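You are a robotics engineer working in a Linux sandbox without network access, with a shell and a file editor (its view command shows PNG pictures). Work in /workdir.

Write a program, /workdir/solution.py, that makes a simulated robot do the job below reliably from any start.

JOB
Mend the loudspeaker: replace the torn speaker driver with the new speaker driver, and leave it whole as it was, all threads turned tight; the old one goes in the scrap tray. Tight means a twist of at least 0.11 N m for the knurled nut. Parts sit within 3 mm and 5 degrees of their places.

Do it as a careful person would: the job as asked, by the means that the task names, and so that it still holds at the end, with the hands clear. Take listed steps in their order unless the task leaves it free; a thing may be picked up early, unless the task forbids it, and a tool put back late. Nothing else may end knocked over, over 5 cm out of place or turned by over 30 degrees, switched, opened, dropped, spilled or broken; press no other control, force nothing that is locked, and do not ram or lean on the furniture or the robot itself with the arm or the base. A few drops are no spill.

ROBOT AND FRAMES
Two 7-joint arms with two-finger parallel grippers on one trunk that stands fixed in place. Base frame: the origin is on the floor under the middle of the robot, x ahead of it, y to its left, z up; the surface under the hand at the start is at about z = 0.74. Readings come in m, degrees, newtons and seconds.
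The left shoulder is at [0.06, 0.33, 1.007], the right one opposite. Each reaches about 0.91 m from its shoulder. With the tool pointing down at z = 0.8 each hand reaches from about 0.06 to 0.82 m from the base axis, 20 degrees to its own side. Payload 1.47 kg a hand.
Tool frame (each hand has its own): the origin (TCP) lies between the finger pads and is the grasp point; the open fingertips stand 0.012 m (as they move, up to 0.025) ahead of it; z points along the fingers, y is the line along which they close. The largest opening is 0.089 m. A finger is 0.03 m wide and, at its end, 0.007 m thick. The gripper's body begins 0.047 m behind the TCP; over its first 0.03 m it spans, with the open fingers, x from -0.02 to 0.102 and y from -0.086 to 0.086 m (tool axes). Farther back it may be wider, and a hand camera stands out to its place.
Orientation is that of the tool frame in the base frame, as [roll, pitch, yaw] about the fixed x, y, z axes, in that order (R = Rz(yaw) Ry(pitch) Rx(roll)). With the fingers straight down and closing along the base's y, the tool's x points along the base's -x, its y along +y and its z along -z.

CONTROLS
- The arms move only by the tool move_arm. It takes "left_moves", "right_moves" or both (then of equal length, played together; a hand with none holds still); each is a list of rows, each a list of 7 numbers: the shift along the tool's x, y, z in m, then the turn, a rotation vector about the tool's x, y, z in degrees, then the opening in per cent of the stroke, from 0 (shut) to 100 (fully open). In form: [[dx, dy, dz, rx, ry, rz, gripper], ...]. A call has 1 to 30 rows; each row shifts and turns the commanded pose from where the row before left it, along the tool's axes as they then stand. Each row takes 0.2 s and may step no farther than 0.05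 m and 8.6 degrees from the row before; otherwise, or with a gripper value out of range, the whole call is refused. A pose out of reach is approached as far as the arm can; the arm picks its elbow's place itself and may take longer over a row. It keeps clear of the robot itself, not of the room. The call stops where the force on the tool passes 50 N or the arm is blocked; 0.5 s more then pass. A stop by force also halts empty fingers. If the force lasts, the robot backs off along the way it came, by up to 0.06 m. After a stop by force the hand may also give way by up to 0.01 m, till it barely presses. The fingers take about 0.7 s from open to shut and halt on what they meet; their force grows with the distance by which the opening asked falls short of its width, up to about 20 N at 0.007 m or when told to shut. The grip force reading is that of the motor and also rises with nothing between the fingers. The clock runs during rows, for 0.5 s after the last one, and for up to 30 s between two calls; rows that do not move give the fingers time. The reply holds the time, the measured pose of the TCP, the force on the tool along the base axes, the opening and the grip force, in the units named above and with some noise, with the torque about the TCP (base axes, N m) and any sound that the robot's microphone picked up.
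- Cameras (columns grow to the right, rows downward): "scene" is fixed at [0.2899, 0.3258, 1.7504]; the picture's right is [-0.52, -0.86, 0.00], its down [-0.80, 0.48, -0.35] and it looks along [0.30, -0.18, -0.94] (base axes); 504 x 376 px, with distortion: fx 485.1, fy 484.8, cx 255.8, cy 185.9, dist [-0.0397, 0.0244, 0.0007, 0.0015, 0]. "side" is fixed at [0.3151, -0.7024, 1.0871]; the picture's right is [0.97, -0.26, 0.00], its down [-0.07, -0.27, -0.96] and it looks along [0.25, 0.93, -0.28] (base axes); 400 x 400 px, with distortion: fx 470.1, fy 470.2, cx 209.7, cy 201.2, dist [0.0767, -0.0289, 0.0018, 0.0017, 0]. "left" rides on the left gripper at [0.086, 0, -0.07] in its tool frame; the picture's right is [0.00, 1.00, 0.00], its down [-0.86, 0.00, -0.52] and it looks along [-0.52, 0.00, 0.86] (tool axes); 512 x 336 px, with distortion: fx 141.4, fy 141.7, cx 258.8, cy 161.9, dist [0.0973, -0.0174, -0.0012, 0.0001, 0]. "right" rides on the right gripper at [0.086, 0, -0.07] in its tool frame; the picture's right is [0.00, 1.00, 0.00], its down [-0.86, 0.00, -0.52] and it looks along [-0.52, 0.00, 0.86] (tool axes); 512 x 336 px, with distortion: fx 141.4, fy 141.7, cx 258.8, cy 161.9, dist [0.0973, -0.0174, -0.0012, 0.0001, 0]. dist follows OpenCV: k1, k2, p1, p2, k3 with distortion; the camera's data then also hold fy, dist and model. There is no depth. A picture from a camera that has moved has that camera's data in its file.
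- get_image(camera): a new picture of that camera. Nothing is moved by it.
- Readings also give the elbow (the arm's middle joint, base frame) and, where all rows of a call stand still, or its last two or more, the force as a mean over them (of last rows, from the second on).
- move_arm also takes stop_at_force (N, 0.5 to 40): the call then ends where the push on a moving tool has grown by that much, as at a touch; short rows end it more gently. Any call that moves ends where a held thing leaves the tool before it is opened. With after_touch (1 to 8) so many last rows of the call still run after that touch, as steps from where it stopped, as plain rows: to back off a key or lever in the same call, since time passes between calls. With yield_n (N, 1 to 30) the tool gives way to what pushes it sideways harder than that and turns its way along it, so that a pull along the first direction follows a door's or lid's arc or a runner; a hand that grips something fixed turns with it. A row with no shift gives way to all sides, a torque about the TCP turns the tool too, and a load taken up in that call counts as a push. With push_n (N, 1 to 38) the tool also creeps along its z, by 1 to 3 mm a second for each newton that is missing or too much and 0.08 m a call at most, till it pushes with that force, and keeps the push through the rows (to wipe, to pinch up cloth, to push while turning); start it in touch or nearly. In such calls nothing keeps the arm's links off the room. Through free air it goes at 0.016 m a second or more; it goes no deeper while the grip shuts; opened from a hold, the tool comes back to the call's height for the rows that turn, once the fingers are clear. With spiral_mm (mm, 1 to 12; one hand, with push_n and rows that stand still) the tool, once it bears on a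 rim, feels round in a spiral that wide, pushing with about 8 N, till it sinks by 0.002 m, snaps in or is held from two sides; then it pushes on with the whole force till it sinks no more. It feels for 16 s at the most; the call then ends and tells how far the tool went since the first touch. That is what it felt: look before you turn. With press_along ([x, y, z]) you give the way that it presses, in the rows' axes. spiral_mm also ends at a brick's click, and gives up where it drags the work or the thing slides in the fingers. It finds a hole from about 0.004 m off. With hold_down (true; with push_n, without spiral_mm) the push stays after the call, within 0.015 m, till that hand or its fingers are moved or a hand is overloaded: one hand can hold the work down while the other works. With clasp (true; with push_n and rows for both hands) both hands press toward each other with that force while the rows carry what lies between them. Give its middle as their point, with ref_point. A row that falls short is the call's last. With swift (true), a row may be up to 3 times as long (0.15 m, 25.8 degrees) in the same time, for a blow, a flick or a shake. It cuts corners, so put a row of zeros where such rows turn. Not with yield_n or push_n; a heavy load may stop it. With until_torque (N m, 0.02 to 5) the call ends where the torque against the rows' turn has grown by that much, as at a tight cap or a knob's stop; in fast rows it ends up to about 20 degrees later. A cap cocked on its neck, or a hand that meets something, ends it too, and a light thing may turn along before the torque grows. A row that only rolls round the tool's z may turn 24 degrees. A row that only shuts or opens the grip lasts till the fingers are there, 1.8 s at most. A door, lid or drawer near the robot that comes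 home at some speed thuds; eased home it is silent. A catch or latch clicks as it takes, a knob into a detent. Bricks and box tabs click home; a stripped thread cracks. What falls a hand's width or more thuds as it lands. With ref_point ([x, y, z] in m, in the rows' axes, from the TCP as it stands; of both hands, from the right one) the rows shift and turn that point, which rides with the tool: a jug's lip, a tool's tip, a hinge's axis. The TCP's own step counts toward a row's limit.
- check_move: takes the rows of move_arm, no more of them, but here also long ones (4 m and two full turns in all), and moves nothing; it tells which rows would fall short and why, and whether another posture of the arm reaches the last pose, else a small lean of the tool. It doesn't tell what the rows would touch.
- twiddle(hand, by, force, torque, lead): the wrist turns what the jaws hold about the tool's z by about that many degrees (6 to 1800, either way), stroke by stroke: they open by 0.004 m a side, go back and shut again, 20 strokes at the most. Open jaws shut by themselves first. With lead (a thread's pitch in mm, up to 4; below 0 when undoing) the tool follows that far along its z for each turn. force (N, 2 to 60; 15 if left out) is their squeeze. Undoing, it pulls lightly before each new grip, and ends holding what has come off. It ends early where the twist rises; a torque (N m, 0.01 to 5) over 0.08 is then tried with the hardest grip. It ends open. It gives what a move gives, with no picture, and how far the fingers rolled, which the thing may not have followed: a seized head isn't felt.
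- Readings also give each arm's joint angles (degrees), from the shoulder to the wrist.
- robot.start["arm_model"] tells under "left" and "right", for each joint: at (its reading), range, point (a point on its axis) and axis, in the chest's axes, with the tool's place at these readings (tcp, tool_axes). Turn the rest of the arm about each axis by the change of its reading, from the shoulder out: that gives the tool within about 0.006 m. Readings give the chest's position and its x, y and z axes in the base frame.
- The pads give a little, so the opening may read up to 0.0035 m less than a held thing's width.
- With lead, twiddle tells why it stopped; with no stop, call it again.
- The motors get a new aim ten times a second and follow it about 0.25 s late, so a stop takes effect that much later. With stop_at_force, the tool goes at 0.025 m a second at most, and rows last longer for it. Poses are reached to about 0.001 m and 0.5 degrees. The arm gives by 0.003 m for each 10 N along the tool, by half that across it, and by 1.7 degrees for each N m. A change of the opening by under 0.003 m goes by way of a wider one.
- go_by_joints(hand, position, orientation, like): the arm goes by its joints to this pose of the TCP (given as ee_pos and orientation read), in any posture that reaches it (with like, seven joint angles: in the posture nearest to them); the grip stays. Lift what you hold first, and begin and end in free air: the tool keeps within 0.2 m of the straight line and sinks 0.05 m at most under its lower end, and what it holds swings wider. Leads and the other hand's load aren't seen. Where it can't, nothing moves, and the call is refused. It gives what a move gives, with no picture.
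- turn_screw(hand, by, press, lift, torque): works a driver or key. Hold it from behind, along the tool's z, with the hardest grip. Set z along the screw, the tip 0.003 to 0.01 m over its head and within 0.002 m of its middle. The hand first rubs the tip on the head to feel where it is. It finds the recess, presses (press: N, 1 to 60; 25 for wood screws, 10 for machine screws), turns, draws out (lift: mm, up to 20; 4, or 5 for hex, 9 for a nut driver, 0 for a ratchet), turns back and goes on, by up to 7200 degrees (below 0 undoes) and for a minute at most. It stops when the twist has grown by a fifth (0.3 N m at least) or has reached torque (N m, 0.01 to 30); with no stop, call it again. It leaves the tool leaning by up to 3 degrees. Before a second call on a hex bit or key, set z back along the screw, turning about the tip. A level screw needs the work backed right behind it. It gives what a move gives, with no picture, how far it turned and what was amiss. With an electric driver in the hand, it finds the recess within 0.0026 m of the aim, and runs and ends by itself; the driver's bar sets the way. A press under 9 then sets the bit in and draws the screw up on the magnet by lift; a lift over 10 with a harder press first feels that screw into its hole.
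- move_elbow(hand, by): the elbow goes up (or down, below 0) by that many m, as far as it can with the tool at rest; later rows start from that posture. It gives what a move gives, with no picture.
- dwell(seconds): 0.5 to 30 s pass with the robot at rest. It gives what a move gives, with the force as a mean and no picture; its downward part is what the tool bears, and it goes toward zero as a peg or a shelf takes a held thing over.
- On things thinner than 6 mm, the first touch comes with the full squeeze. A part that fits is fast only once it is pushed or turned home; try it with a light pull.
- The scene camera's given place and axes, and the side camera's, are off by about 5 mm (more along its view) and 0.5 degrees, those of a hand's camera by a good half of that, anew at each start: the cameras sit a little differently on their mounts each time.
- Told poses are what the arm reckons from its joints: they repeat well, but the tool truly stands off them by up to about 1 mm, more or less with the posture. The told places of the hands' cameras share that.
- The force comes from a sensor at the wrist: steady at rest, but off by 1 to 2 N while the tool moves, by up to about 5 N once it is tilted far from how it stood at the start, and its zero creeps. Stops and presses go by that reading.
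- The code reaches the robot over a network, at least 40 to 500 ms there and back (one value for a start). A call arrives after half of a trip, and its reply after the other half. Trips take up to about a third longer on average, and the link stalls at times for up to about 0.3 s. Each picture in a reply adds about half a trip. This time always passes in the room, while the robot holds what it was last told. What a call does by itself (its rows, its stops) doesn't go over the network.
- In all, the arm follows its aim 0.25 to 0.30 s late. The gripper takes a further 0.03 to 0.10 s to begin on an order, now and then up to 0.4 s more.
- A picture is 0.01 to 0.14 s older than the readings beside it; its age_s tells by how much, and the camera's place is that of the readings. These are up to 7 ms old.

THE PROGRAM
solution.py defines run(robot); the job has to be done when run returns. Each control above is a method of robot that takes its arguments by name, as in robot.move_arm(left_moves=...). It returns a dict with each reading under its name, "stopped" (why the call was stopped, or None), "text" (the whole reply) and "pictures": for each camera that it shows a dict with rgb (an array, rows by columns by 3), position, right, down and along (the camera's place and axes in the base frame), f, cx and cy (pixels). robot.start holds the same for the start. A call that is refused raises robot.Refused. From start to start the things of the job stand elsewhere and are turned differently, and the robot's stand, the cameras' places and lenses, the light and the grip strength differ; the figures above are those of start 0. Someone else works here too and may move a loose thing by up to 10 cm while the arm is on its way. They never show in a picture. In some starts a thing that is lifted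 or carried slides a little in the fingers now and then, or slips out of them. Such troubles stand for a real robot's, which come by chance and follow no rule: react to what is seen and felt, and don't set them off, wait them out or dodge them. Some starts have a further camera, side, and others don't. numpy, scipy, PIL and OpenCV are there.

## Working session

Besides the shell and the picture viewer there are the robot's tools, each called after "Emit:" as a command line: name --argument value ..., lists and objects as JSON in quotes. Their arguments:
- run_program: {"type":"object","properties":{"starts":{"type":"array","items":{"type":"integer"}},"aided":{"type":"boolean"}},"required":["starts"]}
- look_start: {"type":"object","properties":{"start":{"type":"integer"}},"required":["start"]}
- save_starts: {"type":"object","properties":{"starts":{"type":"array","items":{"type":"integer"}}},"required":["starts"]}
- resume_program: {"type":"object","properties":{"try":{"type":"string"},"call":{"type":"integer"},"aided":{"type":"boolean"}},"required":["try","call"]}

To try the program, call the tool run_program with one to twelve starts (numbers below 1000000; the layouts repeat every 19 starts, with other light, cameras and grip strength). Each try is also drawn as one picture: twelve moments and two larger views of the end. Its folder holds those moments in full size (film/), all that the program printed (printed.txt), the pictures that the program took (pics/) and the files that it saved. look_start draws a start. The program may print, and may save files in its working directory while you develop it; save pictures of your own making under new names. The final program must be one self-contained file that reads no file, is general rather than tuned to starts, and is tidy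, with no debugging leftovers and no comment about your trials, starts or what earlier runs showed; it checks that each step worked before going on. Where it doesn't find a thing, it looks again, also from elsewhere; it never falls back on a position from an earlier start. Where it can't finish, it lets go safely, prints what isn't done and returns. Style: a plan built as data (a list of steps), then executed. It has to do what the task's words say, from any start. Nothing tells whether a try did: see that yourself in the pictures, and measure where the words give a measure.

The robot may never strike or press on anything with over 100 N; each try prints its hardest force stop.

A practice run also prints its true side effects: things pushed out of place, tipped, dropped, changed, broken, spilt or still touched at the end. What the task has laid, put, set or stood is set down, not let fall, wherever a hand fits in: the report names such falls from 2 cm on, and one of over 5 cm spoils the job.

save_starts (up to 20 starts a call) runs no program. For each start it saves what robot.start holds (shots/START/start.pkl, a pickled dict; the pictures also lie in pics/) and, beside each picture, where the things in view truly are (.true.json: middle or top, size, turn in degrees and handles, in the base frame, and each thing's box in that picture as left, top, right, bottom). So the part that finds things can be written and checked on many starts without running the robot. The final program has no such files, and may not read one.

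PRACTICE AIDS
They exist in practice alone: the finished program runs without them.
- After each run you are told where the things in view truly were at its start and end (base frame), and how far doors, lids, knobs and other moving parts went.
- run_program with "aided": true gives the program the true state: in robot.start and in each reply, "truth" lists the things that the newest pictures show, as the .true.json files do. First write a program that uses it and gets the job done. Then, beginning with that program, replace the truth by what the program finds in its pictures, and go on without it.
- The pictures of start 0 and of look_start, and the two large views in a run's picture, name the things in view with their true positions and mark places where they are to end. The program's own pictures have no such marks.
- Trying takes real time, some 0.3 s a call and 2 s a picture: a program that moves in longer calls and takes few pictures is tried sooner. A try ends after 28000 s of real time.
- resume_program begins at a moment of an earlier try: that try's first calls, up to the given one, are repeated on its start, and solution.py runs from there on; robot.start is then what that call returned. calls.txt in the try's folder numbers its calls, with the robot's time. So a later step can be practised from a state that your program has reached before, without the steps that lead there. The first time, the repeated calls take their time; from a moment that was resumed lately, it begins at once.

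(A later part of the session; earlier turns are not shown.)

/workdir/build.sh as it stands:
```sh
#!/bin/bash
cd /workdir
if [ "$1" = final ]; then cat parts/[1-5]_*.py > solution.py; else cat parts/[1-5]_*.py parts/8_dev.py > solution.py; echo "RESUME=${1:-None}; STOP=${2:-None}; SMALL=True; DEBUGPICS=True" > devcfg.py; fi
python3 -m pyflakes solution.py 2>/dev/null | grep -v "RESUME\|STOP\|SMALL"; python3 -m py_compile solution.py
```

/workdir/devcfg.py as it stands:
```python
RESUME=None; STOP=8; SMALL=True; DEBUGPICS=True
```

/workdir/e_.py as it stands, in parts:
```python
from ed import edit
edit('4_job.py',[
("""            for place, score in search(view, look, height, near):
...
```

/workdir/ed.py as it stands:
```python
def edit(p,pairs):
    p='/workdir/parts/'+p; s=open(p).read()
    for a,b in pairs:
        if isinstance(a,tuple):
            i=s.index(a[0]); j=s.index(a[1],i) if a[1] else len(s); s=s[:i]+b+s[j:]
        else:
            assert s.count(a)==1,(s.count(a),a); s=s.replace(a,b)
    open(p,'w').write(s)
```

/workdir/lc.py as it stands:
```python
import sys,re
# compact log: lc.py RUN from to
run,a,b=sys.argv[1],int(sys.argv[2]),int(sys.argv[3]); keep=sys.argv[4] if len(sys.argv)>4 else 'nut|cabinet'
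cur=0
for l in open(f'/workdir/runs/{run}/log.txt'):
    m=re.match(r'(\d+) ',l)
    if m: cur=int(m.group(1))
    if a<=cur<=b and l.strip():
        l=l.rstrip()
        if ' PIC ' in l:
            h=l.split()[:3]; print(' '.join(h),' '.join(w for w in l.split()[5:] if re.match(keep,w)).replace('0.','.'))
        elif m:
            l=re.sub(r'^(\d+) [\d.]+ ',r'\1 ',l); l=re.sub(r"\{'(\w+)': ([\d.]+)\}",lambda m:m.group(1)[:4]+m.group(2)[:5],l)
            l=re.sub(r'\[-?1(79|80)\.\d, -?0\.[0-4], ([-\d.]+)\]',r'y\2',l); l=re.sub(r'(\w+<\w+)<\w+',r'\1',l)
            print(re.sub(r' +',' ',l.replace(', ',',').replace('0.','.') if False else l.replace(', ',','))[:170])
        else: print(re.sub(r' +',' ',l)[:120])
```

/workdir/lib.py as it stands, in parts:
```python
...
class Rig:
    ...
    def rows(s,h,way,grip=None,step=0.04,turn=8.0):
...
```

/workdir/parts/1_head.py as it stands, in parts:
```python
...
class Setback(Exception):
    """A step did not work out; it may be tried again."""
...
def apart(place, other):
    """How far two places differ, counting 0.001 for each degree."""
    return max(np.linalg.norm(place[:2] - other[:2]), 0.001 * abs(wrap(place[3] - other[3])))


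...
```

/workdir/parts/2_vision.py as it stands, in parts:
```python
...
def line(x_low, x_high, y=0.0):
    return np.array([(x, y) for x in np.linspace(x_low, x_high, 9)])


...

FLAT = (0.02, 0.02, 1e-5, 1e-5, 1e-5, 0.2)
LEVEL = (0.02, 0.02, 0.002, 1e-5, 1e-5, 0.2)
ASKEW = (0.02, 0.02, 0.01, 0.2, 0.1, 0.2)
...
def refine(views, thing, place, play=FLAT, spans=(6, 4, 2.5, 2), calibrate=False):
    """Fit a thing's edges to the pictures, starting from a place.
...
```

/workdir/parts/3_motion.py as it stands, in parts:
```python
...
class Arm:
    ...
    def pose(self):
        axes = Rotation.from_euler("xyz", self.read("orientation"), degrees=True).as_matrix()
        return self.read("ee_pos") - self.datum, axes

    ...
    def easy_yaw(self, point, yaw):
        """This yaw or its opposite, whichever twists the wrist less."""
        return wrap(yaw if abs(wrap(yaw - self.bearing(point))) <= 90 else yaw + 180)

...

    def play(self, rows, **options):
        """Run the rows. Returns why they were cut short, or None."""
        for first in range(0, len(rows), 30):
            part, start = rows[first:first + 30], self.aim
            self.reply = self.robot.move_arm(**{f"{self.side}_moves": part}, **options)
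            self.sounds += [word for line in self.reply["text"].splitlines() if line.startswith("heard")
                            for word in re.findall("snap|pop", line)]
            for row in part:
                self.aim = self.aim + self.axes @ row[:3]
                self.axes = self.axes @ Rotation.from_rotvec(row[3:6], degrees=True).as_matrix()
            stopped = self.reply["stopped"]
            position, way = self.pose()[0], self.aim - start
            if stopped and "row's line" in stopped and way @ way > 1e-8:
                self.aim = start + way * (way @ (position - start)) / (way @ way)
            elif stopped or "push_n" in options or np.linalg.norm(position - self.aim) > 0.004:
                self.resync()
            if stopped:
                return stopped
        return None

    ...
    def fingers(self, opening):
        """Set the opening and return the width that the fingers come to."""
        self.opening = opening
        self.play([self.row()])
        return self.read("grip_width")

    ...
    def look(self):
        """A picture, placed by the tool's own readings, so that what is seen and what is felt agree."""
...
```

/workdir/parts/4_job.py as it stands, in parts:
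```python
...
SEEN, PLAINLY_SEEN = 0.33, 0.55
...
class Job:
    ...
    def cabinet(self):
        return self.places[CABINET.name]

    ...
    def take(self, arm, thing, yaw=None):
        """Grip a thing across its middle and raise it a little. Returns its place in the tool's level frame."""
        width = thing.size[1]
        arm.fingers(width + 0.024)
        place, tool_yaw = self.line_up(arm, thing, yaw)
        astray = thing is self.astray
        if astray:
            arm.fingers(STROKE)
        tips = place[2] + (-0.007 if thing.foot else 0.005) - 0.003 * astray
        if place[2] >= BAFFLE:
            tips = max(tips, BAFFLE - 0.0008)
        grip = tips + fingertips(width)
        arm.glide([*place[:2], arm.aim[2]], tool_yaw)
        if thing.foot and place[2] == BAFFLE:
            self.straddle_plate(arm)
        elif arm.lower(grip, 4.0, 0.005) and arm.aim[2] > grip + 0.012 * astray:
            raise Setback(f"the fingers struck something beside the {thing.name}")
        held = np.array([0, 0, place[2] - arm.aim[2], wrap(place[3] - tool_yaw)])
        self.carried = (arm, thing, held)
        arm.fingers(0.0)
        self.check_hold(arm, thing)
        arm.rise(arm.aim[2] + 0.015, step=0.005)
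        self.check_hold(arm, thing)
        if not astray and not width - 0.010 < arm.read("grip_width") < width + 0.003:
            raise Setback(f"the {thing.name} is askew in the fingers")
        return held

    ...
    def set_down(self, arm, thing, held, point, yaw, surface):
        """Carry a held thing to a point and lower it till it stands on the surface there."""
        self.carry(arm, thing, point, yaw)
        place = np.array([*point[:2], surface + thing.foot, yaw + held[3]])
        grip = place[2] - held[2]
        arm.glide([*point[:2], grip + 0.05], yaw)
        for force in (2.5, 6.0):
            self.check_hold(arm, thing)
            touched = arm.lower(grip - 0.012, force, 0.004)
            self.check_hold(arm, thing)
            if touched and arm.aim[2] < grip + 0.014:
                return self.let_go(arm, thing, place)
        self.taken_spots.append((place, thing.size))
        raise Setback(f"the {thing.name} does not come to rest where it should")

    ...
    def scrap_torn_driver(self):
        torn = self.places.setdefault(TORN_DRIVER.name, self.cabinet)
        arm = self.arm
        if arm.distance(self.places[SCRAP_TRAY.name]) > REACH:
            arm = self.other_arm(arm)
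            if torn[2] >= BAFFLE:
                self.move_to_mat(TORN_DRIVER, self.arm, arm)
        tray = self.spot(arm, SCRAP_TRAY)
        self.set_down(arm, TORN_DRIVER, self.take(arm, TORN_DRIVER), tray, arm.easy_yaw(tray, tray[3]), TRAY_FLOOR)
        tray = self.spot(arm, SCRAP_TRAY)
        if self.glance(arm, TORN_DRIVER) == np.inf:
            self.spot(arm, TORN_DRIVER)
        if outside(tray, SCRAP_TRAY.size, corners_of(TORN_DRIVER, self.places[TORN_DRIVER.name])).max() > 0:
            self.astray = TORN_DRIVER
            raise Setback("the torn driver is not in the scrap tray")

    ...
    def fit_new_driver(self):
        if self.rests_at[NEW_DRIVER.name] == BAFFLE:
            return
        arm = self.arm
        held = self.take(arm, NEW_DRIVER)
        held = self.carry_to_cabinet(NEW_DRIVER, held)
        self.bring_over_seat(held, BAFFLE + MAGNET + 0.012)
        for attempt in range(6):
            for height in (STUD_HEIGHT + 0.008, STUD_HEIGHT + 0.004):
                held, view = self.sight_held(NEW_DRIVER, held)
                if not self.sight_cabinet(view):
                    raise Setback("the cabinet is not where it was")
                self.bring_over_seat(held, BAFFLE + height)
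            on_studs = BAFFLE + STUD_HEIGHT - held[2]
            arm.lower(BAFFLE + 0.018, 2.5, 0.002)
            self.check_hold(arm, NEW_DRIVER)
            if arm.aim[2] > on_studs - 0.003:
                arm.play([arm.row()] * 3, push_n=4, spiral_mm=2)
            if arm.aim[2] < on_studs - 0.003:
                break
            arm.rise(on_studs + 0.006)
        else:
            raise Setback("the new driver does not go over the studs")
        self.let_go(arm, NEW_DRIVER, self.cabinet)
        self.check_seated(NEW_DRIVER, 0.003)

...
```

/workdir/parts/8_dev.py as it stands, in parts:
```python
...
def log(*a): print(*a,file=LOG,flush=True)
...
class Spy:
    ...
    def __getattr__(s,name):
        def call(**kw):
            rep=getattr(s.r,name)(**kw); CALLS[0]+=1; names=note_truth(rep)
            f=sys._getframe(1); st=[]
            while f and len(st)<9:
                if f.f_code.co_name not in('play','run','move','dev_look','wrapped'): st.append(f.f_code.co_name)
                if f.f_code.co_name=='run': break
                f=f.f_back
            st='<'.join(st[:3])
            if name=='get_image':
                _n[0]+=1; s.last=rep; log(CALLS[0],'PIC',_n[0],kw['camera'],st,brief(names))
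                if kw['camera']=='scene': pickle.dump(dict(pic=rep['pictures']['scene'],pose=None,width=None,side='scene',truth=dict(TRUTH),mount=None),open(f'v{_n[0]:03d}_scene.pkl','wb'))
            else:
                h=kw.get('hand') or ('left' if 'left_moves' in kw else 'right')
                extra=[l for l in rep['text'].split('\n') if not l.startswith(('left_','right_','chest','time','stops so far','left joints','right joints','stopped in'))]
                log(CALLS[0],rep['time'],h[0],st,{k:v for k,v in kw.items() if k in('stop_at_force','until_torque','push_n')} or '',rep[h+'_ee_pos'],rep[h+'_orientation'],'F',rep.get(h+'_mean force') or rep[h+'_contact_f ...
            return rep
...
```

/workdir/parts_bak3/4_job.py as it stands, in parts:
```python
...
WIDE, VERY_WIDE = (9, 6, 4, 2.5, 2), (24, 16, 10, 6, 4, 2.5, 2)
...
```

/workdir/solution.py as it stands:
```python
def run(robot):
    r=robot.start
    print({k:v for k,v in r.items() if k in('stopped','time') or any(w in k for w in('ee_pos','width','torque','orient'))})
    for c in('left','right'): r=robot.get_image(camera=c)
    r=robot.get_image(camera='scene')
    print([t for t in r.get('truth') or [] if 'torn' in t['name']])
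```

```bash
cd /workdir && python3 - <<'E'
from ed import edit
edit('4_job.py',[
("""            raise Setback(f"the fingers struck something beside the {thing.name}")
        held = np.array(""","""            raise Setback(f"the fingers struck something beside the {thing.name}")
        if not astray:
            fit = refine([arm.look()], thing, place, LEVEL, WIDE)
            if fit.share < SEEN or apart(place, fit.place) > 0.008:
                raise Setback(f"the {thing.name} is no longer where it was seen")
        held = np.array("""),
('''        """Carry a held thing to a point and lower it till it stands on the surface there."""
''','''        """Carry a held thing to a point and lower it till it stands on the surface there.

        If it touches early, it is pressed down harder: it may have slid or tilted in the fingers.
        """
'''),
("""        for force in (2.5, 6.0):
""","""        for force, leeway in ((2.5, 0.012), (6.0, 0.023)):
"""),
("arm.aim[2] < grip + 0.014:","arm.aim[2] < grip + leeway:"),
("""        torn = self.places.setdefault(TORN_DRIVER.name, self.cabinet)
""","""        self.places.setdefault(TORN_DRIVER.name, self.cabinet)
"""),
("            if torn[2] >= BAFFLE:\n","            if self.rests_at[TORN_DRIVER.name] == BAFFLE:\n"),
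("""        held = self.take(arm, NEW_DRIVER)
""","""        held = self.take(arm, NEW_DRIVER, arm.easy_yaw(self.cabinet, self.cabinet[3]))
"""),
])
E
./build.sh None 10; grep -n "def take" -A34 solution.py
```

```text
958:    def take(self, arm, thing, yaw=None):
959-        """Grip a thing across its middle and raise it a little. Returns its place in the tool's level frame."""
960-        width = thing.size[1]
961-        arm.fingers(width + 0.024)
962-        place, tool_yaw = self.line_up(arm, thing, yaw)
963-        astray = thing is self.astray
964-        if astray:
965-            arm.fingers(STROKE)
966-        tips = place[2] + (-0.007 if thing.foot else 0.005) - 0.003 * astray
967-        if place[2] >= BAFFLE:
968-            tips = max(tips, BAFFLE - 0.0008)
969-        grip = tips + fingertips(width)
970-        arm.glide([*place[:2], arm.aim[2]], tool_yaw)
971-        if thing.foot and place[2] == BAFFLE:
972-            self.straddle_plate(arm)
973-        elif arm.lower(grip, 4.0, 0.005) and arm.aim[2] > grip + 0.012 * astray:
974-            raise Setback(f"the fingers struck something beside the {thing.name}")
975-        if not astray:
976-            fit = refine([arm.look()], thing, place, LEVEL, WIDE)
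977-            if fit.share < SEEN or apart(place, fit.place) > 0.008:
978-                raise Setback(f"the {thing.name} is no longer where it was seen")
979-        held = np.array([0, 0, place[2] - arm.aim[2], wrap(place[3] - tool_yaw)])
980-        self.carried = (arm, thing, held)
981-        arm.fingers(0.0)
982-        self.check_hold(arm, thing)
983-        arm.rise(arm.aim[2] + 0.015, step=0.005)
984-        self.check_hold(arm, thing)
985-        if not astray and not width - 0.010 < arm.read("grip_width") < width + 0.003:
986-            raise Setback(f"the {thing.name} is askew in the fingers")
987-        return held
988-
989-    def grip_yaw(self, arm, place, wanted):
990-        """Of the two ways round to grip a thing, the one that suits the wrist and clears the cabinet."""
991-        def merit(yaw):
992-            hand = from_place(np.append(place[:3], yaw), np.pad(HAND_FOOTPRINT, ((0, 0), (0, 1))))
```

Emit:
run_program --starts '[60,61,64,66,72,73,74,75]' --aided true

```text
start 60: the program ran to its end; ended at 760 s after 429 calls; force stops 0; side effects: none; picture: runs/047_start60/film.png
truly, at the start (base frame, m): loudspeaker cabinet middle [0.616, 0.158, 0.783], turned -132.0 degrees; new speaker driver middle [0.771, 0.427, 0.761], turned 99.0 degrees; speaker grille middle [0.638, 0.182, 0.828], turned -132.0 degrees; speaker scrap top [0.617, -0.114, 0.744], turned -107.0 degrees; scrap tray middle [0.617, -0.114, 0.754], turned -107.0 degrees; spares tray middle [0.613, 0.468, 0.747], turned -96.0 degrees
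truly, at the end (base frame, m): loudspeaker cabinet middle [0.616, 0.158, 0.783], turned -132.0 degrees; new speaker driver middle [0.638, 0.182, 0.806], turned 48.0 degrees; knurled nut middle [0.641, 0.244, 0.823], turned 114.0 degrees; knurled nut middle [0.7, 0.191, 0.823], turned -166.0 degrees; knurled nut middle [0.576, 0.172, 0.823], turned -165.0 degrees; knurled nut middle [0.635, 0.119, 0.823], turned -157.0 degrees; speaker grille middle [0.485, 0.29, 0.753], turned -90.0 degrees; torn speaker driver middle [0.619, -0.122, 0.765], turned -107.0 degrees; speaker scrap top [0.617, -0.114, 0.744], turned -107.0 degrees; loudspeaker leaflet middle [0.947, 0.24, 0.873], turned -86.0 degrees; spares tray middle [0.613, 0.468, 0.747], turned -96.0 degrees; scrap tray middle [0.617, -0.114, 0.754], turned -107.0 degrees
The loudspeaker is mended.

start 61: the program ran to its end; ended at 613 s after 398 calls; force stops 0; side effects: none; picture: runs/047_start61/film.png
truly, at the start (base frame, m): loudspeaker cabinet middle [0.465, 0.17, 0.783], turned -112.0 degrees; new speaker driver middle [0.486, 0.511, 0.761], turned -107.0 degrees; speaker grille middle [0.477, 0.199, 0.828], turned -112.0 degrees; speaker scrap top [0.558, -0.128, 0.744], turned -84.0 degrees; scrap tray middle [0.558, -0.128, 0.754], turned -84.0 degrees
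truly, at the end (base frame, m): loudspeaker cabinet middle [0.465, 0.17, 0.783], turned -112.0 degrees; new speaker driver middle [0.477, 0.2, 0.806], turned -112.0 degrees; knurled nut middle [0.458, 0.259, 0.823], turned -135.0 degrees; knurled nut middle [0.531, 0.23, 0.823], turned -118.0 degrees; knurled nut middle [0.422, 0.169, 0.823], turned -136.0 degrees; knurled nut middle [0.496, 0.14, 0.823], turned -178.0 degrees; speaker grille middle [0.395, -0.099, 0.753], turned 110.0 degrees; torn speaker driver middle [0.559, -0.13, 0.765], turned 96.0 degrees; speaker scrap top [0.558, -0.128, 0.744], turned -84.0 degrees; spares tray middle [0.617, 0.431, 0.747], turned -84.0 degrees; loudspeaker leaflet middle [0.824, 0.163, 0.873], turned -95.0 degrees; scrap tray middle [0.558, -0.128, 0.754], turned -84.0 degrees
The loudspeaker is mended.

start 64: the program ran to its end; ended at 674 s after 422 calls; force stops 0; side effects: none; picture: runs/047_start64/film.png
truly, at the start (base frame, m): loudspeaker cabinet middle [0.55, 0.23, 0.783], turned -120.0 degrees; new speaker driver middle [0.753, 0.416, 0.761], turned 136.0 degrees; speaker grille middle [0.566, 0.257, 0.828], turned -120.0 degrees; speaker scrap top [0.698, -0.047, 0.744], turned -87.0 degrees; spares tray middle [0.661, 0.521, 0.747], turned -106.0 degrees; scrap tray middle [0.698, -0.047, 0.754], turned -87.0 degrees; pilot bulb middle [0.7, 0.71, 0.765], turned -90.0 degrees
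truly, at the end (base frame, m): loudspeaker cabinet middle [0.55, 0.23, 0.783], turned -120.0 degrees; new speaker driver middle [0.566, 0.258, 0.806], turned 60.0 degrees; knurled nut middle [0.556, 0.319, 0.823], turned -146.0 degrees; knurled nut middle [0.625, 0.279, 0.823], turned 142.0 degrees; knurled nut middle [0.507, 0.235, 0.823], turned -146.0 degrees; knurled nut middle [0.576, 0.196, 0.823], turned -146.0 degrees; speaker grille middle [0.5, 0.475, 0.753], turned -100.0 degrees; torn speaker driver middle [0.701, -0.047, 0.765], turned 93.0 degrees; speaker scrap top [0.698, -0.047, 0.744], turned -87.0 degrees; spares tray middle [0.661, 0.521, 0.747], turned -106.0 degrees; scrap tray middle [0.698, -0.047, 0.754], turned -87.0 degrees; loudspeaker leaflet middle [0.936, 0.267, 0.873], turned -90.0 degrees
The loudspeaker is mended.

start 66: the program ran to its end; ended at 688 s after 425 calls; force stops 0; side effects: none; picture: runs/047_start66/film.png
truly, at the start (base frame, m): loudspeaker cabinet middle [0.54, 0.08, 0.783], turned -110.0 degrees; new speaker driver middle [0.606, 0.436, 0.765], turned -80.0 degrees; speaker grille middle [0.551, 0.11, 0.828], turned -110.0 degrees; speaker scrap top [0.597, -0.245, 0.744], turned -92.0 degrees; scrap tray middle [0.597, -0.245, 0.754], turned -92.0 degrees
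truly, at the end (base frame, m): loudspeaker cabinet middle [0.54, 0.081, 0.783], turned -110.0 degrees; new speaker driver middle [0.551, 0.111, 0.806], turned -110.0 degrees; knurled nut middle [0.53, 0.171, 0.823], turned -100.0 degrees; knurled nut middle [0.605, 0.142, 0.823], turned -115.0 degrees; knurled nut middle [0.497, 0.079, 0.823], turned -98.0 degrees; knurled nut middle [0.571, 0.052, 0.823], turned -98.0 degrees; speaker grille middle [0.39, 0.22, 0.753], turned 80.0 degrees; torn speaker driver middle [0.595, -0.245, 0.765], turned -92.0 degrees; speaker scrap top [0.597, -0.245, 0.744], turned -92.0 degrees; loudspeaker leaflet middle [0.832, 0.184, 0.873], turned -84.0 degrees; spares tray middle [0.597, 0.383, 0.747], turned -70.0 degrees; scrap tray middle [0.597, -0.245, 0.754], turned -92.0 degrees
The loudspeaker is mended.

start 72: the program ran to its end; ended at 675 s after 435 calls; force stops 0; side effects: none; picture: runs/047_start72/film.png
truly, at the start (base frame, m): loudspeaker cabinet middle [0.693, 0.145, 0.783], turned -53.0 degrees; new speaker driver middle [0.607, 0.427, 0.761], turned 35.0 degrees; speaker grille middle [0.674, 0.17, 0.828], turned -53.0 degrees; speaker scrap top [0.707, -0.165, 0.744], turned -97.0 degrees
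truly, at the end (base frame, m): loudspeaker cabinet middle [0.693, 0.145, 0.783], turned -53.0 degrees; new speaker driver middle [0.674, 0.17, 0.806], turned -53.0 degrees; knurled nut middle [0.613, 0.185, 0.823], turned -12.0 degrees; knurled nut middle [0.677, 0.233, 0.823], turned -74.0 degrees; knurled nut middle [0.672, 0.109, 0.823], turned 0.0 degrees; knurled nut middle [0.735, 0.156, 0.823], turned -76.0 degrees; speaker grille middle [0.546, 0.025, 0.753], turned -90.0 degrees; torn speaker driver middle [0.707, -0.164, 0.765], turned -97.0 degrees; speaker scrap top [0.707, -0.165, 0.744], turned -97.0 degrees; spares tray middle [0.684, 0.416, 0.747], turned -126.0 degrees; loudspeaker leaflet middle [0.953, 0.274, 0.873], turned -88.0 degrees; scrap tray middle [0.707, -0.165, 0.754], turned -97.0 degrees
The loudspeaker is mended.

start 73: the program ran to its end; ended at 704 s after 438 calls; force stops 0; side effects: none; picture: runs/047_start73/film.png
truly, at the start (base frame, m): loudspeaker cabinet middle [0.536, 0.046, 0.783], turned -53.0 degrees; new speaker driver middle [0.663, 0.312, 0.761], turned -151.0 degrees; speaker grille middle [0.516, 0.071, 0.828], turned -53.0 degrees; speaker scrap top [0.506, -0.25, 0.744], turned -102.0 degrees; spares tray middle [0.517, 0.338, 0.747], turned -116.0 degrees; scrap tray middle [0.506, -0.25, 0.754], turned -102.0 degrees
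truly, at the end (base frame, m): loudspeaker cabinet middle [0.535, 0.046, 0.783], turned -53.0 degrees; new speaker driver middle [0.516, 0.071, 0.806], turned 128.0 degrees; knurled nut middle [0.454, 0.085, 0.823], turned -53.0 degrees; knurled nut middle [0.518, 0.133, 0.823], turned -11.0 degrees; knurled nut middle [0.514, 0.009, 0.823], turned -150.0 degrees; knurled nut middle [0.578, 0.057, 0.823], turned 12.0 degrees; speaker grille middle [0.39, -0.07, 0.753], turned -100.0 degrees; torn speaker driver middle [0.505, -0.248, 0.765], turned 78.0 degrees; speaker scrap top [0.506, -0.25, 0.744], turned -102.0 degrees; spares tray middle [0.517, 0.338, 0.747], turned -116.0 degrees; loudspeaker leaflet middle [0.856, 0.159, 0.873], turned -90.0 degrees; scrap tray middle [0.506, -0.25, 0.754], turned -102.0 degrees
The loudspeaker is mended.

start 74: the program ran to its end; ended at 743 s after 423 calls; force stops 0; side effects: none; picture: runs/047_start74/film.png
truly, at the start (base frame, m): loudspeaker cabinet middle [0.545, 0.145, 0.783], turned -57.0 degrees; new speaker driver middle [0.743, 0.299, 0.761], turned -68.0 degrees; speaker grille middle [0.527, 0.172, 0.828], turned -57.0 degrees; speaker scrap top [0.598, -0.122, 0.744], turned -89.0 degrees; scrap tray middle [0.598, -0.122, 0.754], turned -89.0 degrees; spares tray middle [0.665, 0.401, 0.747], turned -86.0 degrees
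truly, at the end (base frame, m): loudspeaker cabinet middle [0.544, 0.147, 0.783], turned -57.0 degrees; new speaker driver middle [0.526, 0.174, 0.806], turned -57.0 degrees; knurled nut middle [0.467, 0.193, 0.823], turned -17.0 degrees; knurled nut middle [0.533, 0.236, 0.823], turned -17.0 degrees; knurled nut middle [0.519, 0.113, 0.823], turned -79.0 degrees; knurled nut middle [0.584, 0.154, 0.823], turned -17.0 degrees; speaker grille middle [0.506, 0.442, 0.753], turned 60.0 degrees; torn speaker driver middle [0.599, -0.122, 0.765], turned 91.0 degrees; speaker scrap top [0.598, -0.122, 0.744], turned -89.0 degrees; spares tray middle [0.665, 0.401, 0.747], turned -86.0 degrees; scrap tray middle [0.598, -0.122, 0.754], turned -89.0 degrees
The loudspeaker is mended.

start 75: the program ran to its end; ended at 663 s after 426 calls; force stops 0; side effects: none; picture: runs/047_start75/film.png
truly, at the start (base frame, m): loudspeaker cabinet middle [0.408, 0.021, 0.783], turned -121.0 degrees; new speaker driver middle [0.622, 0.231, 0.761], turned 87.0 degrees; speaker grille middle [0.424, 0.049, 0.828], turned -121.0 degrees; speaker scrap top [0.464, -0.284, 0.744], turned -59.0 degrees; spares tray middle [0.509, 0.312, 0.747], turned -98.0 degrees; scrap tray middle [0.464, -0.284, 0.754], turned -59.0 degrees; pilot bulb middle [0.55, 0.51, 0.765], turned -90.0 degrees; loudspeaker leaflet middle [0.791, 0.056, 0.873], turned -97.0 degrees; control knob middle [0.595, 0.51, 0.756], turned -40.0 degrees
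truly, at the end (base frame, m): loudspeaker cabinet middle [0.408, 0.022, 0.783], turned -121.0 degrees; new speaker driver middle [0.424, 0.049, 0.806], turned 59.0 degrees; knurled nut middle [0.415, 0.111, 0.823], turned -124.0 degrees; knurled nut middle [0.483, 0.07, 0.823], turned -124.0 degrees; knurled nut middle [0.365, 0.028, 0.823], turned -100.0 degrees; knurled nut middle [0.433, -0.013, 0.823], turned -173.0 degrees; speaker grille middle [0.571, -0.07, 0.753], turned -120.0 degrees; torn speaker driver middle [0.461, -0.275, 0.765], turned -59.0 degrees; speaker scrap top [0.464, -0.284, 0.744], turned -59.0 degrees; spares tray middle [0.509, 0.312, 0.747], turned -98.0 degrees; loudspeaker leaflet middle [0.791, 0.056, 0.873], turned -97.0 degrees; scrap tray middle [0.464, -0.284, 0.754], turned -59.0 degrees
The loudspeaker is mended.
```

```bash
cd /workdir; for r in runs/047_*; do echo -n "$r: "; grep -A1 "PIC.* look<take" $r/log.txt | grep refine | awk '{printf "%s %s | ", $2, $NF}'; echo; done
```

```text
runs/047_start60: grille 0.88 | torn 0.95 | torn 0.78 | new 0.80 | new 0.94 | 
runs/047_start61: grille 0.92 | torn 0.83 | new 0.92 | new 0.91 | 
runs/047_start64: grille 0.97 | torn 0.94 | torn 0.75 | new 0.87 | new 0.87 | 
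runs/047_start66: grille 0.96 | torn 0.78 | torn 0.84 | new 0.86 | new 0.76 | 
runs/047_start72: grille 0.97 | torn 0.81 | torn 0.78 | new 0.87 | new 0.76 | 
runs/047_start73: grille 0.97 | torn 0.75 | torn 0.86 | new 0.85 | new 0.79 | 
runs/047_start74: grille 0.97 | torn 0.80 | torn 0.71 | new 0.93 | new 0.77 | 
runs/047_start75: grille 0.95 | torn 0.75 | torn 0.79 | new 0.82 | new 0.75 | 
```

```bash
cd /workdir && grep -n -A1 "PIC.* look<take" runs/047_start66/log.txt | cut -c1-150; grep -n "=====" runs/047_start66/log.txt | tail -3
```

```text
84:56 PIC 12 left look<take<move_to_mat cabinet:[([0.54,0.08,0.783],-110.0,0)] new:[([0.606,0.436,0.765],-80.0,0)] grille:[([0.551,0.11,0.828],-110.0,
85-     refine grille [   0.5508    0.1096    0.8158 -110.4529] tilt 0.0 share 0.96
--
318:274 PIC 24 left look<take<move_to_mat cabinet:[([0.54,0.081,0.783],-110.0,0)] new:[([0.606,0.436,0.765],-80.0,0)] nut:[([0.53,0.171,0.823],-100.0,
319-     refine torn driver [   0.5507    0.1108    0.8165 -109.72  ] tilt 0.0 share 0.78
--
353:303 PIC 28 right look<take<scrap_torn_driver cabinet:[([0.54,0.081,0.783],-110.0,0)] new:[([0.606,0.436,0.765],-80.0,0)] nut:[([0.53,0.171,0.823],
354-     refine torn driver [   0.4447   -0.1574    0.7742 -110.0853] tilt 0.0 share 0.84
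--
396:337 PIC 33 left look<take<fit_new_driver cabinet:[([0.54,0.081,0.783],-110.0,0)] new:[([0.606,0.436,0.765],-80.0,0)] nut:[([0.497,0.079,0.823],-98
397-     refine new driver [ 0.6061  0.436   0.7749 99.8514] tilt 0.0 share 0.86
--
450:374 PIC 40 left look<take<fit_new_driver cabinet:[([0.54,0.081,0.783],-110.0,0)] new:[([0.55,0.111,0.806],-110.0,0)] nut:[([0.53,0.171,0.823],-100
451-     refine new driver [   0.5499    0.111     0.8165 -110.3535] tilt 0.0 share 0.76
298:===== 7 put the torn driver in the scrap tray after call 257
376:===== 8 put the new driver in after call 320
432:===== 9 square the new driver after call 359
```

```bash
cd /workdir && python3 - <<'E'
from ed import edit
edit('2_vision.py',[("FLAT = (0.02, 0.02, 1e-5, 1e-5, 1e-5, 0.2)","FLAT = (0.02, 0.02, 0.0, 0.0, 0.0, 0.2)"),
("LEVEL = (0.02, 0.02, 0.002, 1e-5, 1e-5, 0.2)","LEVEL = (0.02, 0.02, 0.002, 0.0, 0.0, 0.2)")])
E
./build.sh; grep -n "== BAFFLE\|>= BAFFLE\|== TABLE\|< BAFFLE\|> BAFFLE" parts/*.py
cat > seq.py <<'E'
import sys,re,itertools
for run in sys.argv[1:]:
    print(run); cur=[]
    def flush():
        print('   ',' '.join(f"{k}{'*%d'%n if n>1 else ''}" for k,n in ((k,len(list(g))) for k,g in itertools.groupby(cur)))[:700]); cur.clear()
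    for l in open(f'/workdir/runs/{run}/log.txt'):
        if l.startswith(('=====','!!!!!')): flush(); print(l.strip()[:80],end=''); continue
        m=re.match(r'\d+ [\d.]+ ([lr]) (\S+)',l)
        if m:
            f=[x for x in m.group(2).split('<') if x not in('glide','hover','rise','lower','fingers','look','travel','load','action','carry_out')]
            cur.append(f[0] if f else '.')
    flush()
E
```

```text
parts/4_job.py:228:            shift = into_place(place, fit.place[:3]) * (1, 1, place[2] < BAFFLE and thing.foot > 0)
parts/4_job.py:289:        if place[2] >= BAFFLE:
parts/4_job.py:293:        if thing.foot and place[2] == BAFFLE:
parts/4_job.py:316:            clear = place[2] > BAFFLE - 0.01 or self.off_cabinet(hand).min() > 0.005
parts/4_job.py:546:        if self.rests_at[GRILLE.name] == TABLE:
parts/4_job.py:572:            if self.rests_at[TORN_DRIVER.name] == BAFFLE:
parts/4_job.py:629:        if self.rests_at[NEW_DRIVER.name] == BAFFLE:
parts/4_job.py:762:        if self.rests_at[GRILLE.name] == TABLE:
```

Emit:
run_program --starts '[76,77,78,79]' --aided true

```text
start 76: the program ran to its end; ended at 1422 s after 780 calls; force stops 0; side effects: none; picture: runs/048_start76/film.png
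truly, at the start (base frame, m): loudspeaker cabinet middle [0.588, 0.153, 0.783], turned -124.0 degrees; new speaker driver middle [0.548, 0.477, 0.765], turned 170.0 degrees; speaker grille middle [0.606, 0.18, 0.828], turned -124.0 degrees; speaker scrap top [0.593, -0.145, 0.744], turned -104.0 degrees; scrap tray middle [0.593, -0.145, 0.754], turned -104.0 degrees
truly, at the end (base frame, m): loudspeaker cabinet middle [0.587, 0.154, 0.783], turned -124.0 degrees; new speaker driver middle [0.605, 0.181, 0.806], turned -124.0 degrees; speaker grille middle [0.605, 0.181, 0.828], turned -124.0 degrees; torn speaker driver middle [0.594, -0.144, 0.765], turned -104.0 degrees; speaker scrap top [0.593, -0.145, 0.744], turned -104.0 degrees
The loudspeaker is mended.

start 77: the program ran to its end; ended at 1724 s after 873 calls; force stops 0; side effects: none; picture: runs/048_start77/film.png
truly, at the start (base frame, m): loudspeaker cabinet middle [0.717, 0.173, 0.783], turned -94.0 degrees; new speaker driver middle [0.497, 0.45, 0.761], turned 15.0 degrees; speaker grille middle [0.719, 0.205, 0.828], turned -94.0 degrees; speaker scrap top [0.597, -0.167, 0.744], turned -69.0 degrees; spares tray middle [0.649, 0.476, 0.747], turned -106.0 degrees; scrap tray middle [0.597, -0.167, 0.754], turned -69.0 degrees
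truly, at the end (base frame, m): loudspeaker cabinet middle [0.716, 0.174, 0.783], turned -94.0 degrees; new speaker driver middle [0.718, 0.205, 0.806], turned 86.0 degrees; speaker grille middle [0.718, 0.206, 0.828], turned -94.0 degrees; torn speaker driver middle [0.598, -0.166, 0.765], turned -69.0 degrees; speaker scrap top [0.597, -0.167, 0.744], turned -69.0 degrees
Setback while trying to take nut 4 off: the left arm was stopped in row 1 (left hand): the held thing left the tool; the commanded pose is now the measured one.
Setback while trying to put the new driver in: the left hand cannot get to [0.718 0.204 0.872].
Setback while trying to put nut 1 on: the left hand cannot get to [0.754 0.155 0.865].
The loudspeaker is mended.

start 78: the program ran to its end; ended at 1345 s after 744 calls; force stops 0; side effects: none; picture: runs/048_start78/film.png
truly, at the start (base frame, m): loudspeaker cabinet middle [0.528, 0.06, 0.783], turned -104.0 degrees; new speaker driver middle [0.719, 0.27, 0.761], turned 33.0 degrees; speaker grille middle [0.535, 0.091, 0.828], turned -104.0 degrees; speaker scrap top [0.614, -0.221, 0.744], turned -102.0 degrees; scrap tray middle [0.614, -0.221, 0.754], turned -102.0 degrees; spares tray middle [0.589, 0.387, 0.747], turned -125.0 degrees
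truly, at the end (base frame, m): loudspeaker cabinet middle [0.527, 0.061, 0.783], turned -103.0 degrees; new speaker driver middle [0.534, 0.093, 0.806], turned 77.0 degrees; speaker grille middle [0.534, 0.092, 0.828], turned -103.0 degrees; torn speaker driver middle [0.616, -0.225, 0.765], turned 78.0 degrees; speaker scrap top [0.614, -0.221, 0.744], turned -102.0 degrees
The loudspeaker is mended.

start 79: the program ran to its end; ended at 1381 s after 769 calls; force stops 0; side effects: none; picture: runs/048_start79/film.png
truly, at the start (base frame, m): loudspeaker cabinet middle [0.616, 0.158, 0.783], turned -132.0 degrees; new speaker driver middle [0.771, 0.427, 0.761], turned 99.0 degrees; speaker grille middle [0.638, 0.182, 0.828], turned -132.0 degrees; speaker scrap top [0.617, -0.114, 0.744], turned -107.0 degrees; spares tray middle [0.613, 0.468, 0.747], turned -96.0 degrees; scrap tray middle [0.617, -0.114, 0.754], turned -107.0 degrees
truly, at the end (base frame, m): loudspeaker cabinet middle [0.616, 0.159, 0.783], turned -132.0 degrees; new speaker driver middle [0.638, 0.184, 0.806], turned 48.0 degrees; speaker grille middle [0.637, 0.183, 0.828], turned -131.0 degrees; torn speaker driver middle [0.619, -0.116, 0.765], turned 73.0 degrees; speaker scrap top [0.617, -0.114, 0.744], turned -107.0 degrees
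The loudspeaker is mended.
```

```bash
cd /workdir && for N in $(grep -B1 '!!!!!' runs/048_start77/log.txt | grep -o '^[0-9]\+' | tail -2); do python3 lc.py 048_start77 $((N-9)) $N 'xxx'; echo; done; python3 seq.py 048_start78 | cut -c1-420
```

```text
403 l fingers<take [0.4973,0.4496,0.7865] y15.2 F [0.15,-0.32,0.3] T -0.02 w 0.052 27.7
404 l rise<take [0.4973,0.4504,0.8015] y15.2 F [0.4,-0.3,-1.2] T -0.02 w 0.052 28.0
405 l rise<carry [0.497,0.4499,0.9103] y15.2 F [0.2,-0.3,-1.4] T -0.01 w 0.052 27.9
406 l glide<hover [0.4964,0.4497,0.911] y-66.3 F [0.3,-0.5,-1.3] T -0.01 w 0.052 27.8
407 l glide<hover [0.5737,0.2148,0.9102] y-94.2 F [0.1,-0.5,-1.3] T -0.01 w 0.052 27.8
408 l look<sight_held [0.5734,0.2148,0.9107] y-94.1 F [0.13,-0.42,-1.41] T -0.02 w 0.052 27.8
409 PIC 42 
 refine new driver [ 0.5735 0.2149 0.8958 -94.0296] tilt 0.4 share 0.88
 refine new driver [ 0.5735 0.2149 0.8958 -94.0298] tilt 0.4 share 0.88
 refine cabinet [ 0.7192 0.2062 0.815 -93.9763] tilt 0.0 share 0.96
410 l glide<hover [0.7186,0.2044,0.9106] y-94.2 F [0.3,-0.8,-0.5] T 0.0 w 0.052 27.8
411 l glide<bring_over_seat [0.7194,0.2039,0.8766] y-94.1 F [0.3,-0.5,0.4] T -0.02 w 0.052 27.9
412 l glide<bring_over_seat [0.7165,0.2048,0.8673] y-94.7 F [-0.1,-0.4,-1.3] T -0.02 w 0.052 27.6
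!!!!! Setback('the left hand cannot get to [0.718 0.204 0.872]')

496 l glide<hover [0.7187,0.2059,0.8902] y-94.3 F [0.4,-0.4,-0.2] T -0.02 w 0.0607 0.1
497 l look<check_seated [0.7186,0.2059,0.89] y-94.3 F [0.6,-0.27,-0.15] T -0.01 w 0.0607 0.0
498 PIC 55 
 refine cabinet [ 0.7183 0.2055 0.815 -94.2121] tilt 0.0 share 0.95
 refine new driver [ 0.7183 0.2051 0.8158 -94.3153] tilt 0.5 share 0.82
 refine new driver [ 0.7183 0.2051 0.8158 -94.3157] tilt 0.5 share 0.82
===== 10 put nut 1 on after call 498
499 l fingers<fit_nut [0.7179,0.2068,0.89] y-94.3 F [0.6,-0.23,-0.12] T -0.02 w 0.026 0.0
500 l glide<hover [0.7181,0.2064,0.8901] y-0.1 F [0.3,-0.1,-0.1] T -0.01 w 0.026 0.0
501 l glide<hover [0.7433,0.1565,0.8854] y-4.3 F [0.3,-0.3,0.1] T -0.01 w 0.026 0.0
502 l look<over_cabinet [0.7434,0.1568,0.8847] y-4.3 F [0.37,-0.31,-0.08] T -0.01 w 0.026 0.1
503 PIC 56 
 refine cabinet [ 0.7183 0.2061 0.815 -94.2824] tilt 0.0 share 0.96
 find_bore [0.7543 0.1545 0.8314] off [-0.2044 0.282 ]
504 l glide<grip_nut [0.7551,0.1542,0.8687] y-4.3 F [0.5,-0.4,1.3] T -0.02 w 0.026 0.0
505 l glide<grip_nut [0.7532,0.1554,0.8615] y-4.3 F [0.4,-0.2,0.2] T -0.01 w 0.026 0.0
!!!!! Setback('the left hand cannot get to [0.754 0.155 0.865]')

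048_start78
    
===== 0 find the loudspeaker, the new driver and the scrap tray after call 0    rest*3 survey*2 rest survey*4 rest work_with spot glance get_bearings*5 look_all_round*15
===== 1 take the grille off after call 43    take spot*2 glance line_up*4 take*5 carry*4 set_down*2 let_go*2
===== 2 measure the open cabinet after call 67    study_cabinet over_cabinet*6 look_all_round*15
===== 3 take nut 1 off after call 94    straddle_nut over_cabinet*4 straddle_nut*2 regrip_nut turn_nut regrip_nut turn_nut regrip_nut turn_nut regrip_nut turn_nut regrip_nut turn_nut regrip_nut turn_nut regrip_nut turn_nut nut_is_caught*4 regrip_nut turn_nut nut_is_caught*6 park_nut*4 release_nut*2
===== 4 take nut 2 off after call 134    straddle_nut over_cabinet*6 straddle_nut*2 regrip_nut turn_nut regrip_nut turn_nut regrip_nut turn_nut regrip_nut turn_nut regrip_nut turn_nut regrip_nut turn_nut regrip_nut turn_nut nut_is_caught*4 regrip_nut turn_nut nut_is_caught*6 park_nut*4 release_nut*2
===== 5 take nut 3 off after call 176    straddle_nut over_cabinet*4 straddle_nut*2 regrip_nut turn_nut regrip_nut turn_nut regrip_nut turn_nut regrip_nut turn_nut regrip_nut turn_nut regrip_nut turn_nut regrip_nut turn_nut nut_is_caught*4 regrip_nut turn_nut nut_is_caught*6 park_nut*4 release_nut*2
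===== 6 take nut 4 off after call 216    straddle_nut over_cabinet*6 straddle_nut*2 regrip_nut turn_nut regrip_nut turn_nut regrip_nut turn_nut regrip_nut turn_nut regrip_nut turn_nut regrip_nut turn_nut regrip_nut turn_nut nut_is_caught*4 regrip_nut turn_nut nut_is_caught*6 park_nut*4 release_nut*2
===== 7 put the torn driver in the scrap tray after call 258    take spot*3 glance line_up*4 take straddle_plate*3 take*3 carry*5 set_down*2 let_go*2 rest*2 work_with spot glance take spot glance line_up*5 take*5 carry*2 set_down*2 let_go*2 spot*4 glance*2
===== 8 put the new driver in after call 322    take rest*2 work_with spot*3 glance line_up*4 take*5 carry*4 sight_held carry*2 bring_over_seat sight_held bring_over_seat sight_held bring_over_seat fit_new_driver let_go*2 check_seated*2
===== 9 square the new driver after call 363    square_new_driver over_cabinet*2 square_new_driver straddle_plate*3 square_new_driver*3 over_cabinet*5 square_new_driver straddle_plate*3 square_new_driver*3 check_seated*3
===== 10 put nut 1 on after call 391    fit_nut over_cabinet*3 grip_nut*3 slip_over_stud*3 fit_nut turn_nut nut_is_caught*4 release_nut*2
===== 11 screw nut 1 down after call 410    straddle_nut over_cabinet*4 straddle_nut*2 regrip_nut turn_nut regrip_nut turn_nut regrip_nut turn_nut regrip_nut turn_nut regrip_nut turn_nut regrip_nut turn_nut regrip_nut turn_nut release_nut*2
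===== 12 put nut 2 on after call 434    fit_nut over_cabinet*7 grip_nut*3 slip_over_stud*3 fit_nut turn_nut nut_is_caught*4 release_nut*2
===== 13 screw nut 2 down after call 457    straddle_nut over_cabinet*4 straddle_nut*2 regrip_nut turn_nut regrip_nut turn_nut regrip_nut turn_nut regrip_nut turn_nut regrip_nut turn_nut regrip_nut turn_nut regrip_nut turn_nut release_nut*2
===== 14 put nut 3 on after call 481    fit_nut over_cabinet*5 grip_nut*3 slip_over_stud*3 fit_nut turn_nut nut_is_caught*4 release_nut*2
===== 15 screw nut 3 down after call 502    straddle_nut over_cabinet*4 straddle_nut*2 regrip_nut turn_nut regrip_nut turn_nut regrip_nut turn_nut regrip_nut turn_nut regrip_nut turn_nut regrip_nut turn_nut regrip_nut turn_nut release_nut*2
===== 16 put nut 4 on after call 526    fit_nut over_cabinet*7 grip_nut*3 slip_over_stud*9 fit_nut turn_nut nut_is_caught*4 release_nut*2
===== 17 screw nut 4 down after call 555    straddle_nut over_cabinet*4 straddle_nut*2 regrip_nut turn_nut regrip_nut turn_nut regrip_nut turn_nut regrip_nut turn_nut regrip_nut turn_nut regrip_nut turn_nut regrip_nut turn_nut regrip_nut turn_nut release_nut*2
===== 18 turn nut 1 tight after call 581    straddle_nut over_cabinet*7 straddle_nut*2 twist*3 regrip_nut turn_nut regrip_nut turn_nut regrip_nut turn_nut regrip_nut turn_nut regrip_nut twist*3 turn_nut release_nut*2
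===== 19 turn nut 2 tight after call 610    straddle_nut over_cabinet*6 straddle_nut*2 twist*3 regrip_nut turn_nut regrip_nut turn_nut regrip_nut turn_nut regrip_nut turn_nut regrip_nut twist*3 turn_nut release_nut*2
===== 20 turn nut 3 tight after call 638    straddle_nut over_cabinet*6 straddle_nut*2 twist*3 regrip_nut turn_nut regrip_nut turn_nut regrip_nut turn_nut regrip_nut turn_nut regrip_nut twist*3 turn_nut release_nut*2
===== 21 turn nut 4 tight after call 666    straddle_nut over_cabinet*6 straddle_nut*2 twist*3 regrip_nut turn_nut regrip_nut turn_nut regrip_nut turn_nut regrip_nut turn_nut regrip_nut twist*3 turn_nut release_nut*2
===== 22 put the grille back after call 694    fit_grille over_cabinet*5 take spot*3 glance line_up*4 take*5 carry*4 sight_held carry sight_held bring_over_seat*2 lay_grille let_go*2 check_seated*2 fit_grille*4 check_seated*2
===== 23 take the hands away after call 742    rest*2
```

```bash
cd /workdir && python3 - <<'E'
from ed import edit
edit('3_motion.py',[(("    def play(self, rows, **options):","            position, way = self.pose()[0], self.aim - start"),'''    def send(self, rows, **options):
        self.reply = self.robot.move_arm(**{f"{self.side}_moves": rows}, **options)
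        self.sounds += [word for line in self.reply["text"].splitlines() if line.startswith("heard")
                        for word in re.findall("snap|pop", line)]
        return self.reply["stopped"]

    def play(self, rows, **options):
        """Run the rows, and wait for an arm that lags behind. Returns why they were cut short, or None."""
        for first in range(0, len(rows), 30):
            part, start = rows[first:first + 30], self.aim
            stopped = self.send(part, **options)
            for row in part:
                self.aim = self.aim + self.axes @ row[:3]
                self.axes = self.axes @ Rotation.from_rotvec(row[3:6], degrees=True).as_matrix()
            if not stopped and np.linalg.norm(self.pose()[0] - self.aim) > 0.0025:
                self.send([self.row()] * 3)
''')])
E
grep -n "def send" -A32 parts/3_motion.py; sed -i "s/not in('play','run','move','dev_look','wrapped')/not in('send','play','run','move','dev_look','wrapped')/" parts/8_dev.py
grep -H "Setback" runs/0{3,4}*/printed.txt | grep -i "nut" | sed 's/Setback while trying to //; s/.printed.txt//; s/runs.//' | cut -c1-130 | uniq -c | tail -40
```

```text
103:    def send(self, rows, **options):
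104-        self.reply = self.robot.move_arm(**{f"{self.side}_moves": rows}, **options)
105-        self.sounds += [word for line in self.reply["text"].splitlines() if line.startswith("heard")
106-                        for word in re.findall("snap|pop", line)]
107-        return self.reply["stopped"]
108-
109-    def play(self, rows, **options):
110-        """Run the rows, and wait for an arm that lags behind. Returns why they were cut short, or None."""
111-        for first in range(0, len(rows), 30):
112-            part, start = rows[first:first + 30], self.aim
113-            stopped = self.send(part, **options)
114-            for row in part:
115-                self.aim = self.aim + self.axes @ row[:3]
116-                self.axes = self.axes @ Rotation.from_rotvec(row[3:6], degrees=True).as_matrix()
117-            if not stopped and np.linalg.norm(self.pose()[0] - self.aim) > 0.0025:
118-                self.send([self.row()] * 3)
119-            position, way = self.pose()[0], self.aim - start
120-            if stopped and "row's line" in stopped and way @ way > 1e-8:
121-                self.aim = start + way * (way @ (position - start)) / (way @ way)
122-            elif stopped or "push_n" in options or np.linalg.norm(position - self.aim) > 0.004:
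123-                self.resync()
124-            if stopped:
125-                return stopped
126-        return None
127-
128-    def resync(self):
129-        """Take the measured pose for the aim, after a move that did not end where it was told to."""
130-        self.aim, self.axes = self.pose()
131-        self.aim_is_sure = False
132-
133-    def move(self, position, axes=None, step=0.04, **options):
134-        """Go straight to a pose."""
135-        position = np.array(position[:3], float)
      1 036_start26:screw nut 4 down: the cabinet is not where it was.
      5 036_start26:screw nut 4 down: the fingers struck something beside the nut.
      1 036_start29:put nut 1 on: the left arm was stopped in row 1 (left hand): the held thing left the tool; the commanded pose is now t
      1 036_start29:put nut 3 on: the nut does not take the thread.
      1 036_start29:put nut 3 on: the nut is not where it was put.
      4 036_start29:put nut 3 on: a nut is not to be found.
      1 036_start36:put nut 3 on: the nut is not where it was put.
      5 036_start36:put nut 3 on: a nut is not to be found.
      1 037_start26:take nut 2 off: the nut is not in the fingers.
      1 037_start44:put the grille back: the grille does not go over the nuts.
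      1 041_start50:put nut 3 on: the nut does not go over its stud.
      1 042_start60:put nut 1 on: the nut does not go over its stud.
      1 042_start67:put nut 1 on: the nut is not in the fingers.
      1 048_start77:take nut 4 off: the left arm was stopped in row 1 (left hand): the held thing left the tool; the commanded pose is now
      1 048_start77:put nut 1 on: the left hand cannot get to [0.754 0.155 0.865].
```

```bash
cd /workdir && N=$(grep -B1 '!!!!!' runs/048_start77/log.txt | grep -o '^[0-9]\+' | head -1); python3 lc.py 048_start77 $((N-3)) $((N+3)) 'nut'; python3 lc.py 048_start77 $((N+4)) $((N+45)) 'xx' | grep -i "standing\|grip_nut\|park\|caught" | head
```

```text
273 l load<nut_is_caught [0.7395,0.266,0.8589] y138.4 F [0.26,-0.78,-0.33] T 0.0 w 0.0131 27.7
274 l rise<park_nut [0.7396,0.2662,0.8658] y138.5 F [0.4,-0.6,-0.6] T -0.01 w 0.0131 27.6
275 l glide<park_nut [0.7395,0.2664,0.8658] y-3.0 F [0.4,-0.6,-0.1] T -0.01 w 0.0085 2.0
276 l glide<park_nut [0.7397,0.266,0.866] y-3.0 F [0.1,-0.9,-0.3] T -0.01 w 0.0 22.7 row 1 the held thing left the tool
!!!!! Setback('the left arm was stopped in row 1 (left hand): the held thing left the tool; the commanded pose is now th
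277 l look<dev_pics [0.7397,0.266,0.8658] y-3.0 F [0.32,-0.74,-0.06] T 0.0 w 0.0 22.2
278 PIC 22 nut:[([.74,.266,.831],-152.0,0),([.676,.16,.823],-9.0,0),([.755,.154,.823],128.0,0)]
279 PIC 23 nut:[([.74,.266,.831],-152.0,0),([.676,.16,.823],-9.0,0),([.755,.154,.823],128.0,0)]
 standing_nuts [array([0.6811, 0.2562, 0.832 ]), array([0.7399, 0.2664, 0.838 ])]
308 l glide<grip_nut [0.7398,0.2662,0.8718] y-4.0 F [0.3,-0.5,0.2] T -0.01 w 0.0255 0.0
309 l lower<grip_nut stop3.0 [0.7402,0.2664,0.8532] y-4.1 F [0.0,-0.3,0.0] T 0.0 w 0.0255 0.1
310 l fingers<grip_nut [0.7402,0.2661,0.8531] y-4.0 F [0.14,-0.78,-0.03] T 0.0 w 0.0136 28.2
311 l load<nut_is_caught [0.7402,0.2661,0.8531] y-4.0 F [0.05,-1.47,-0.05] T 0.0 w 0.0136 27.9
312 l nut_is_caught<put_nut_away [0.7396,0.266,0.8544] y-4.0 F [0.7,-0.3,-0.4] T 0.0 w 0.0136 27.9
313 l load<nut_is_caught [0.7396,0.2659,0.8553] y-4.1 F [0.79,-0.16,-0.23] T 0.0 w 0.0136 27.5
317 l glide<park_nut [0.761,0.2507,0.8853] y-4.0 F [0.3,-0.2,-0.2] T 0.0 w 0.0136 27.8
318 l lower<park_nut stop1.5 [0.7618,0.2499,0.846] y-4.1 F [0.4,-0.3,0.3] T -0.01 w 0.0136 27.9 row 23 TOUCH
```

```bash
cd /workdir && ./build.sh final; cp solution.py solution_v2.py; rm -rf parts_bak7; cp -r parts parts_bak7
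```

```text
(no output)
```

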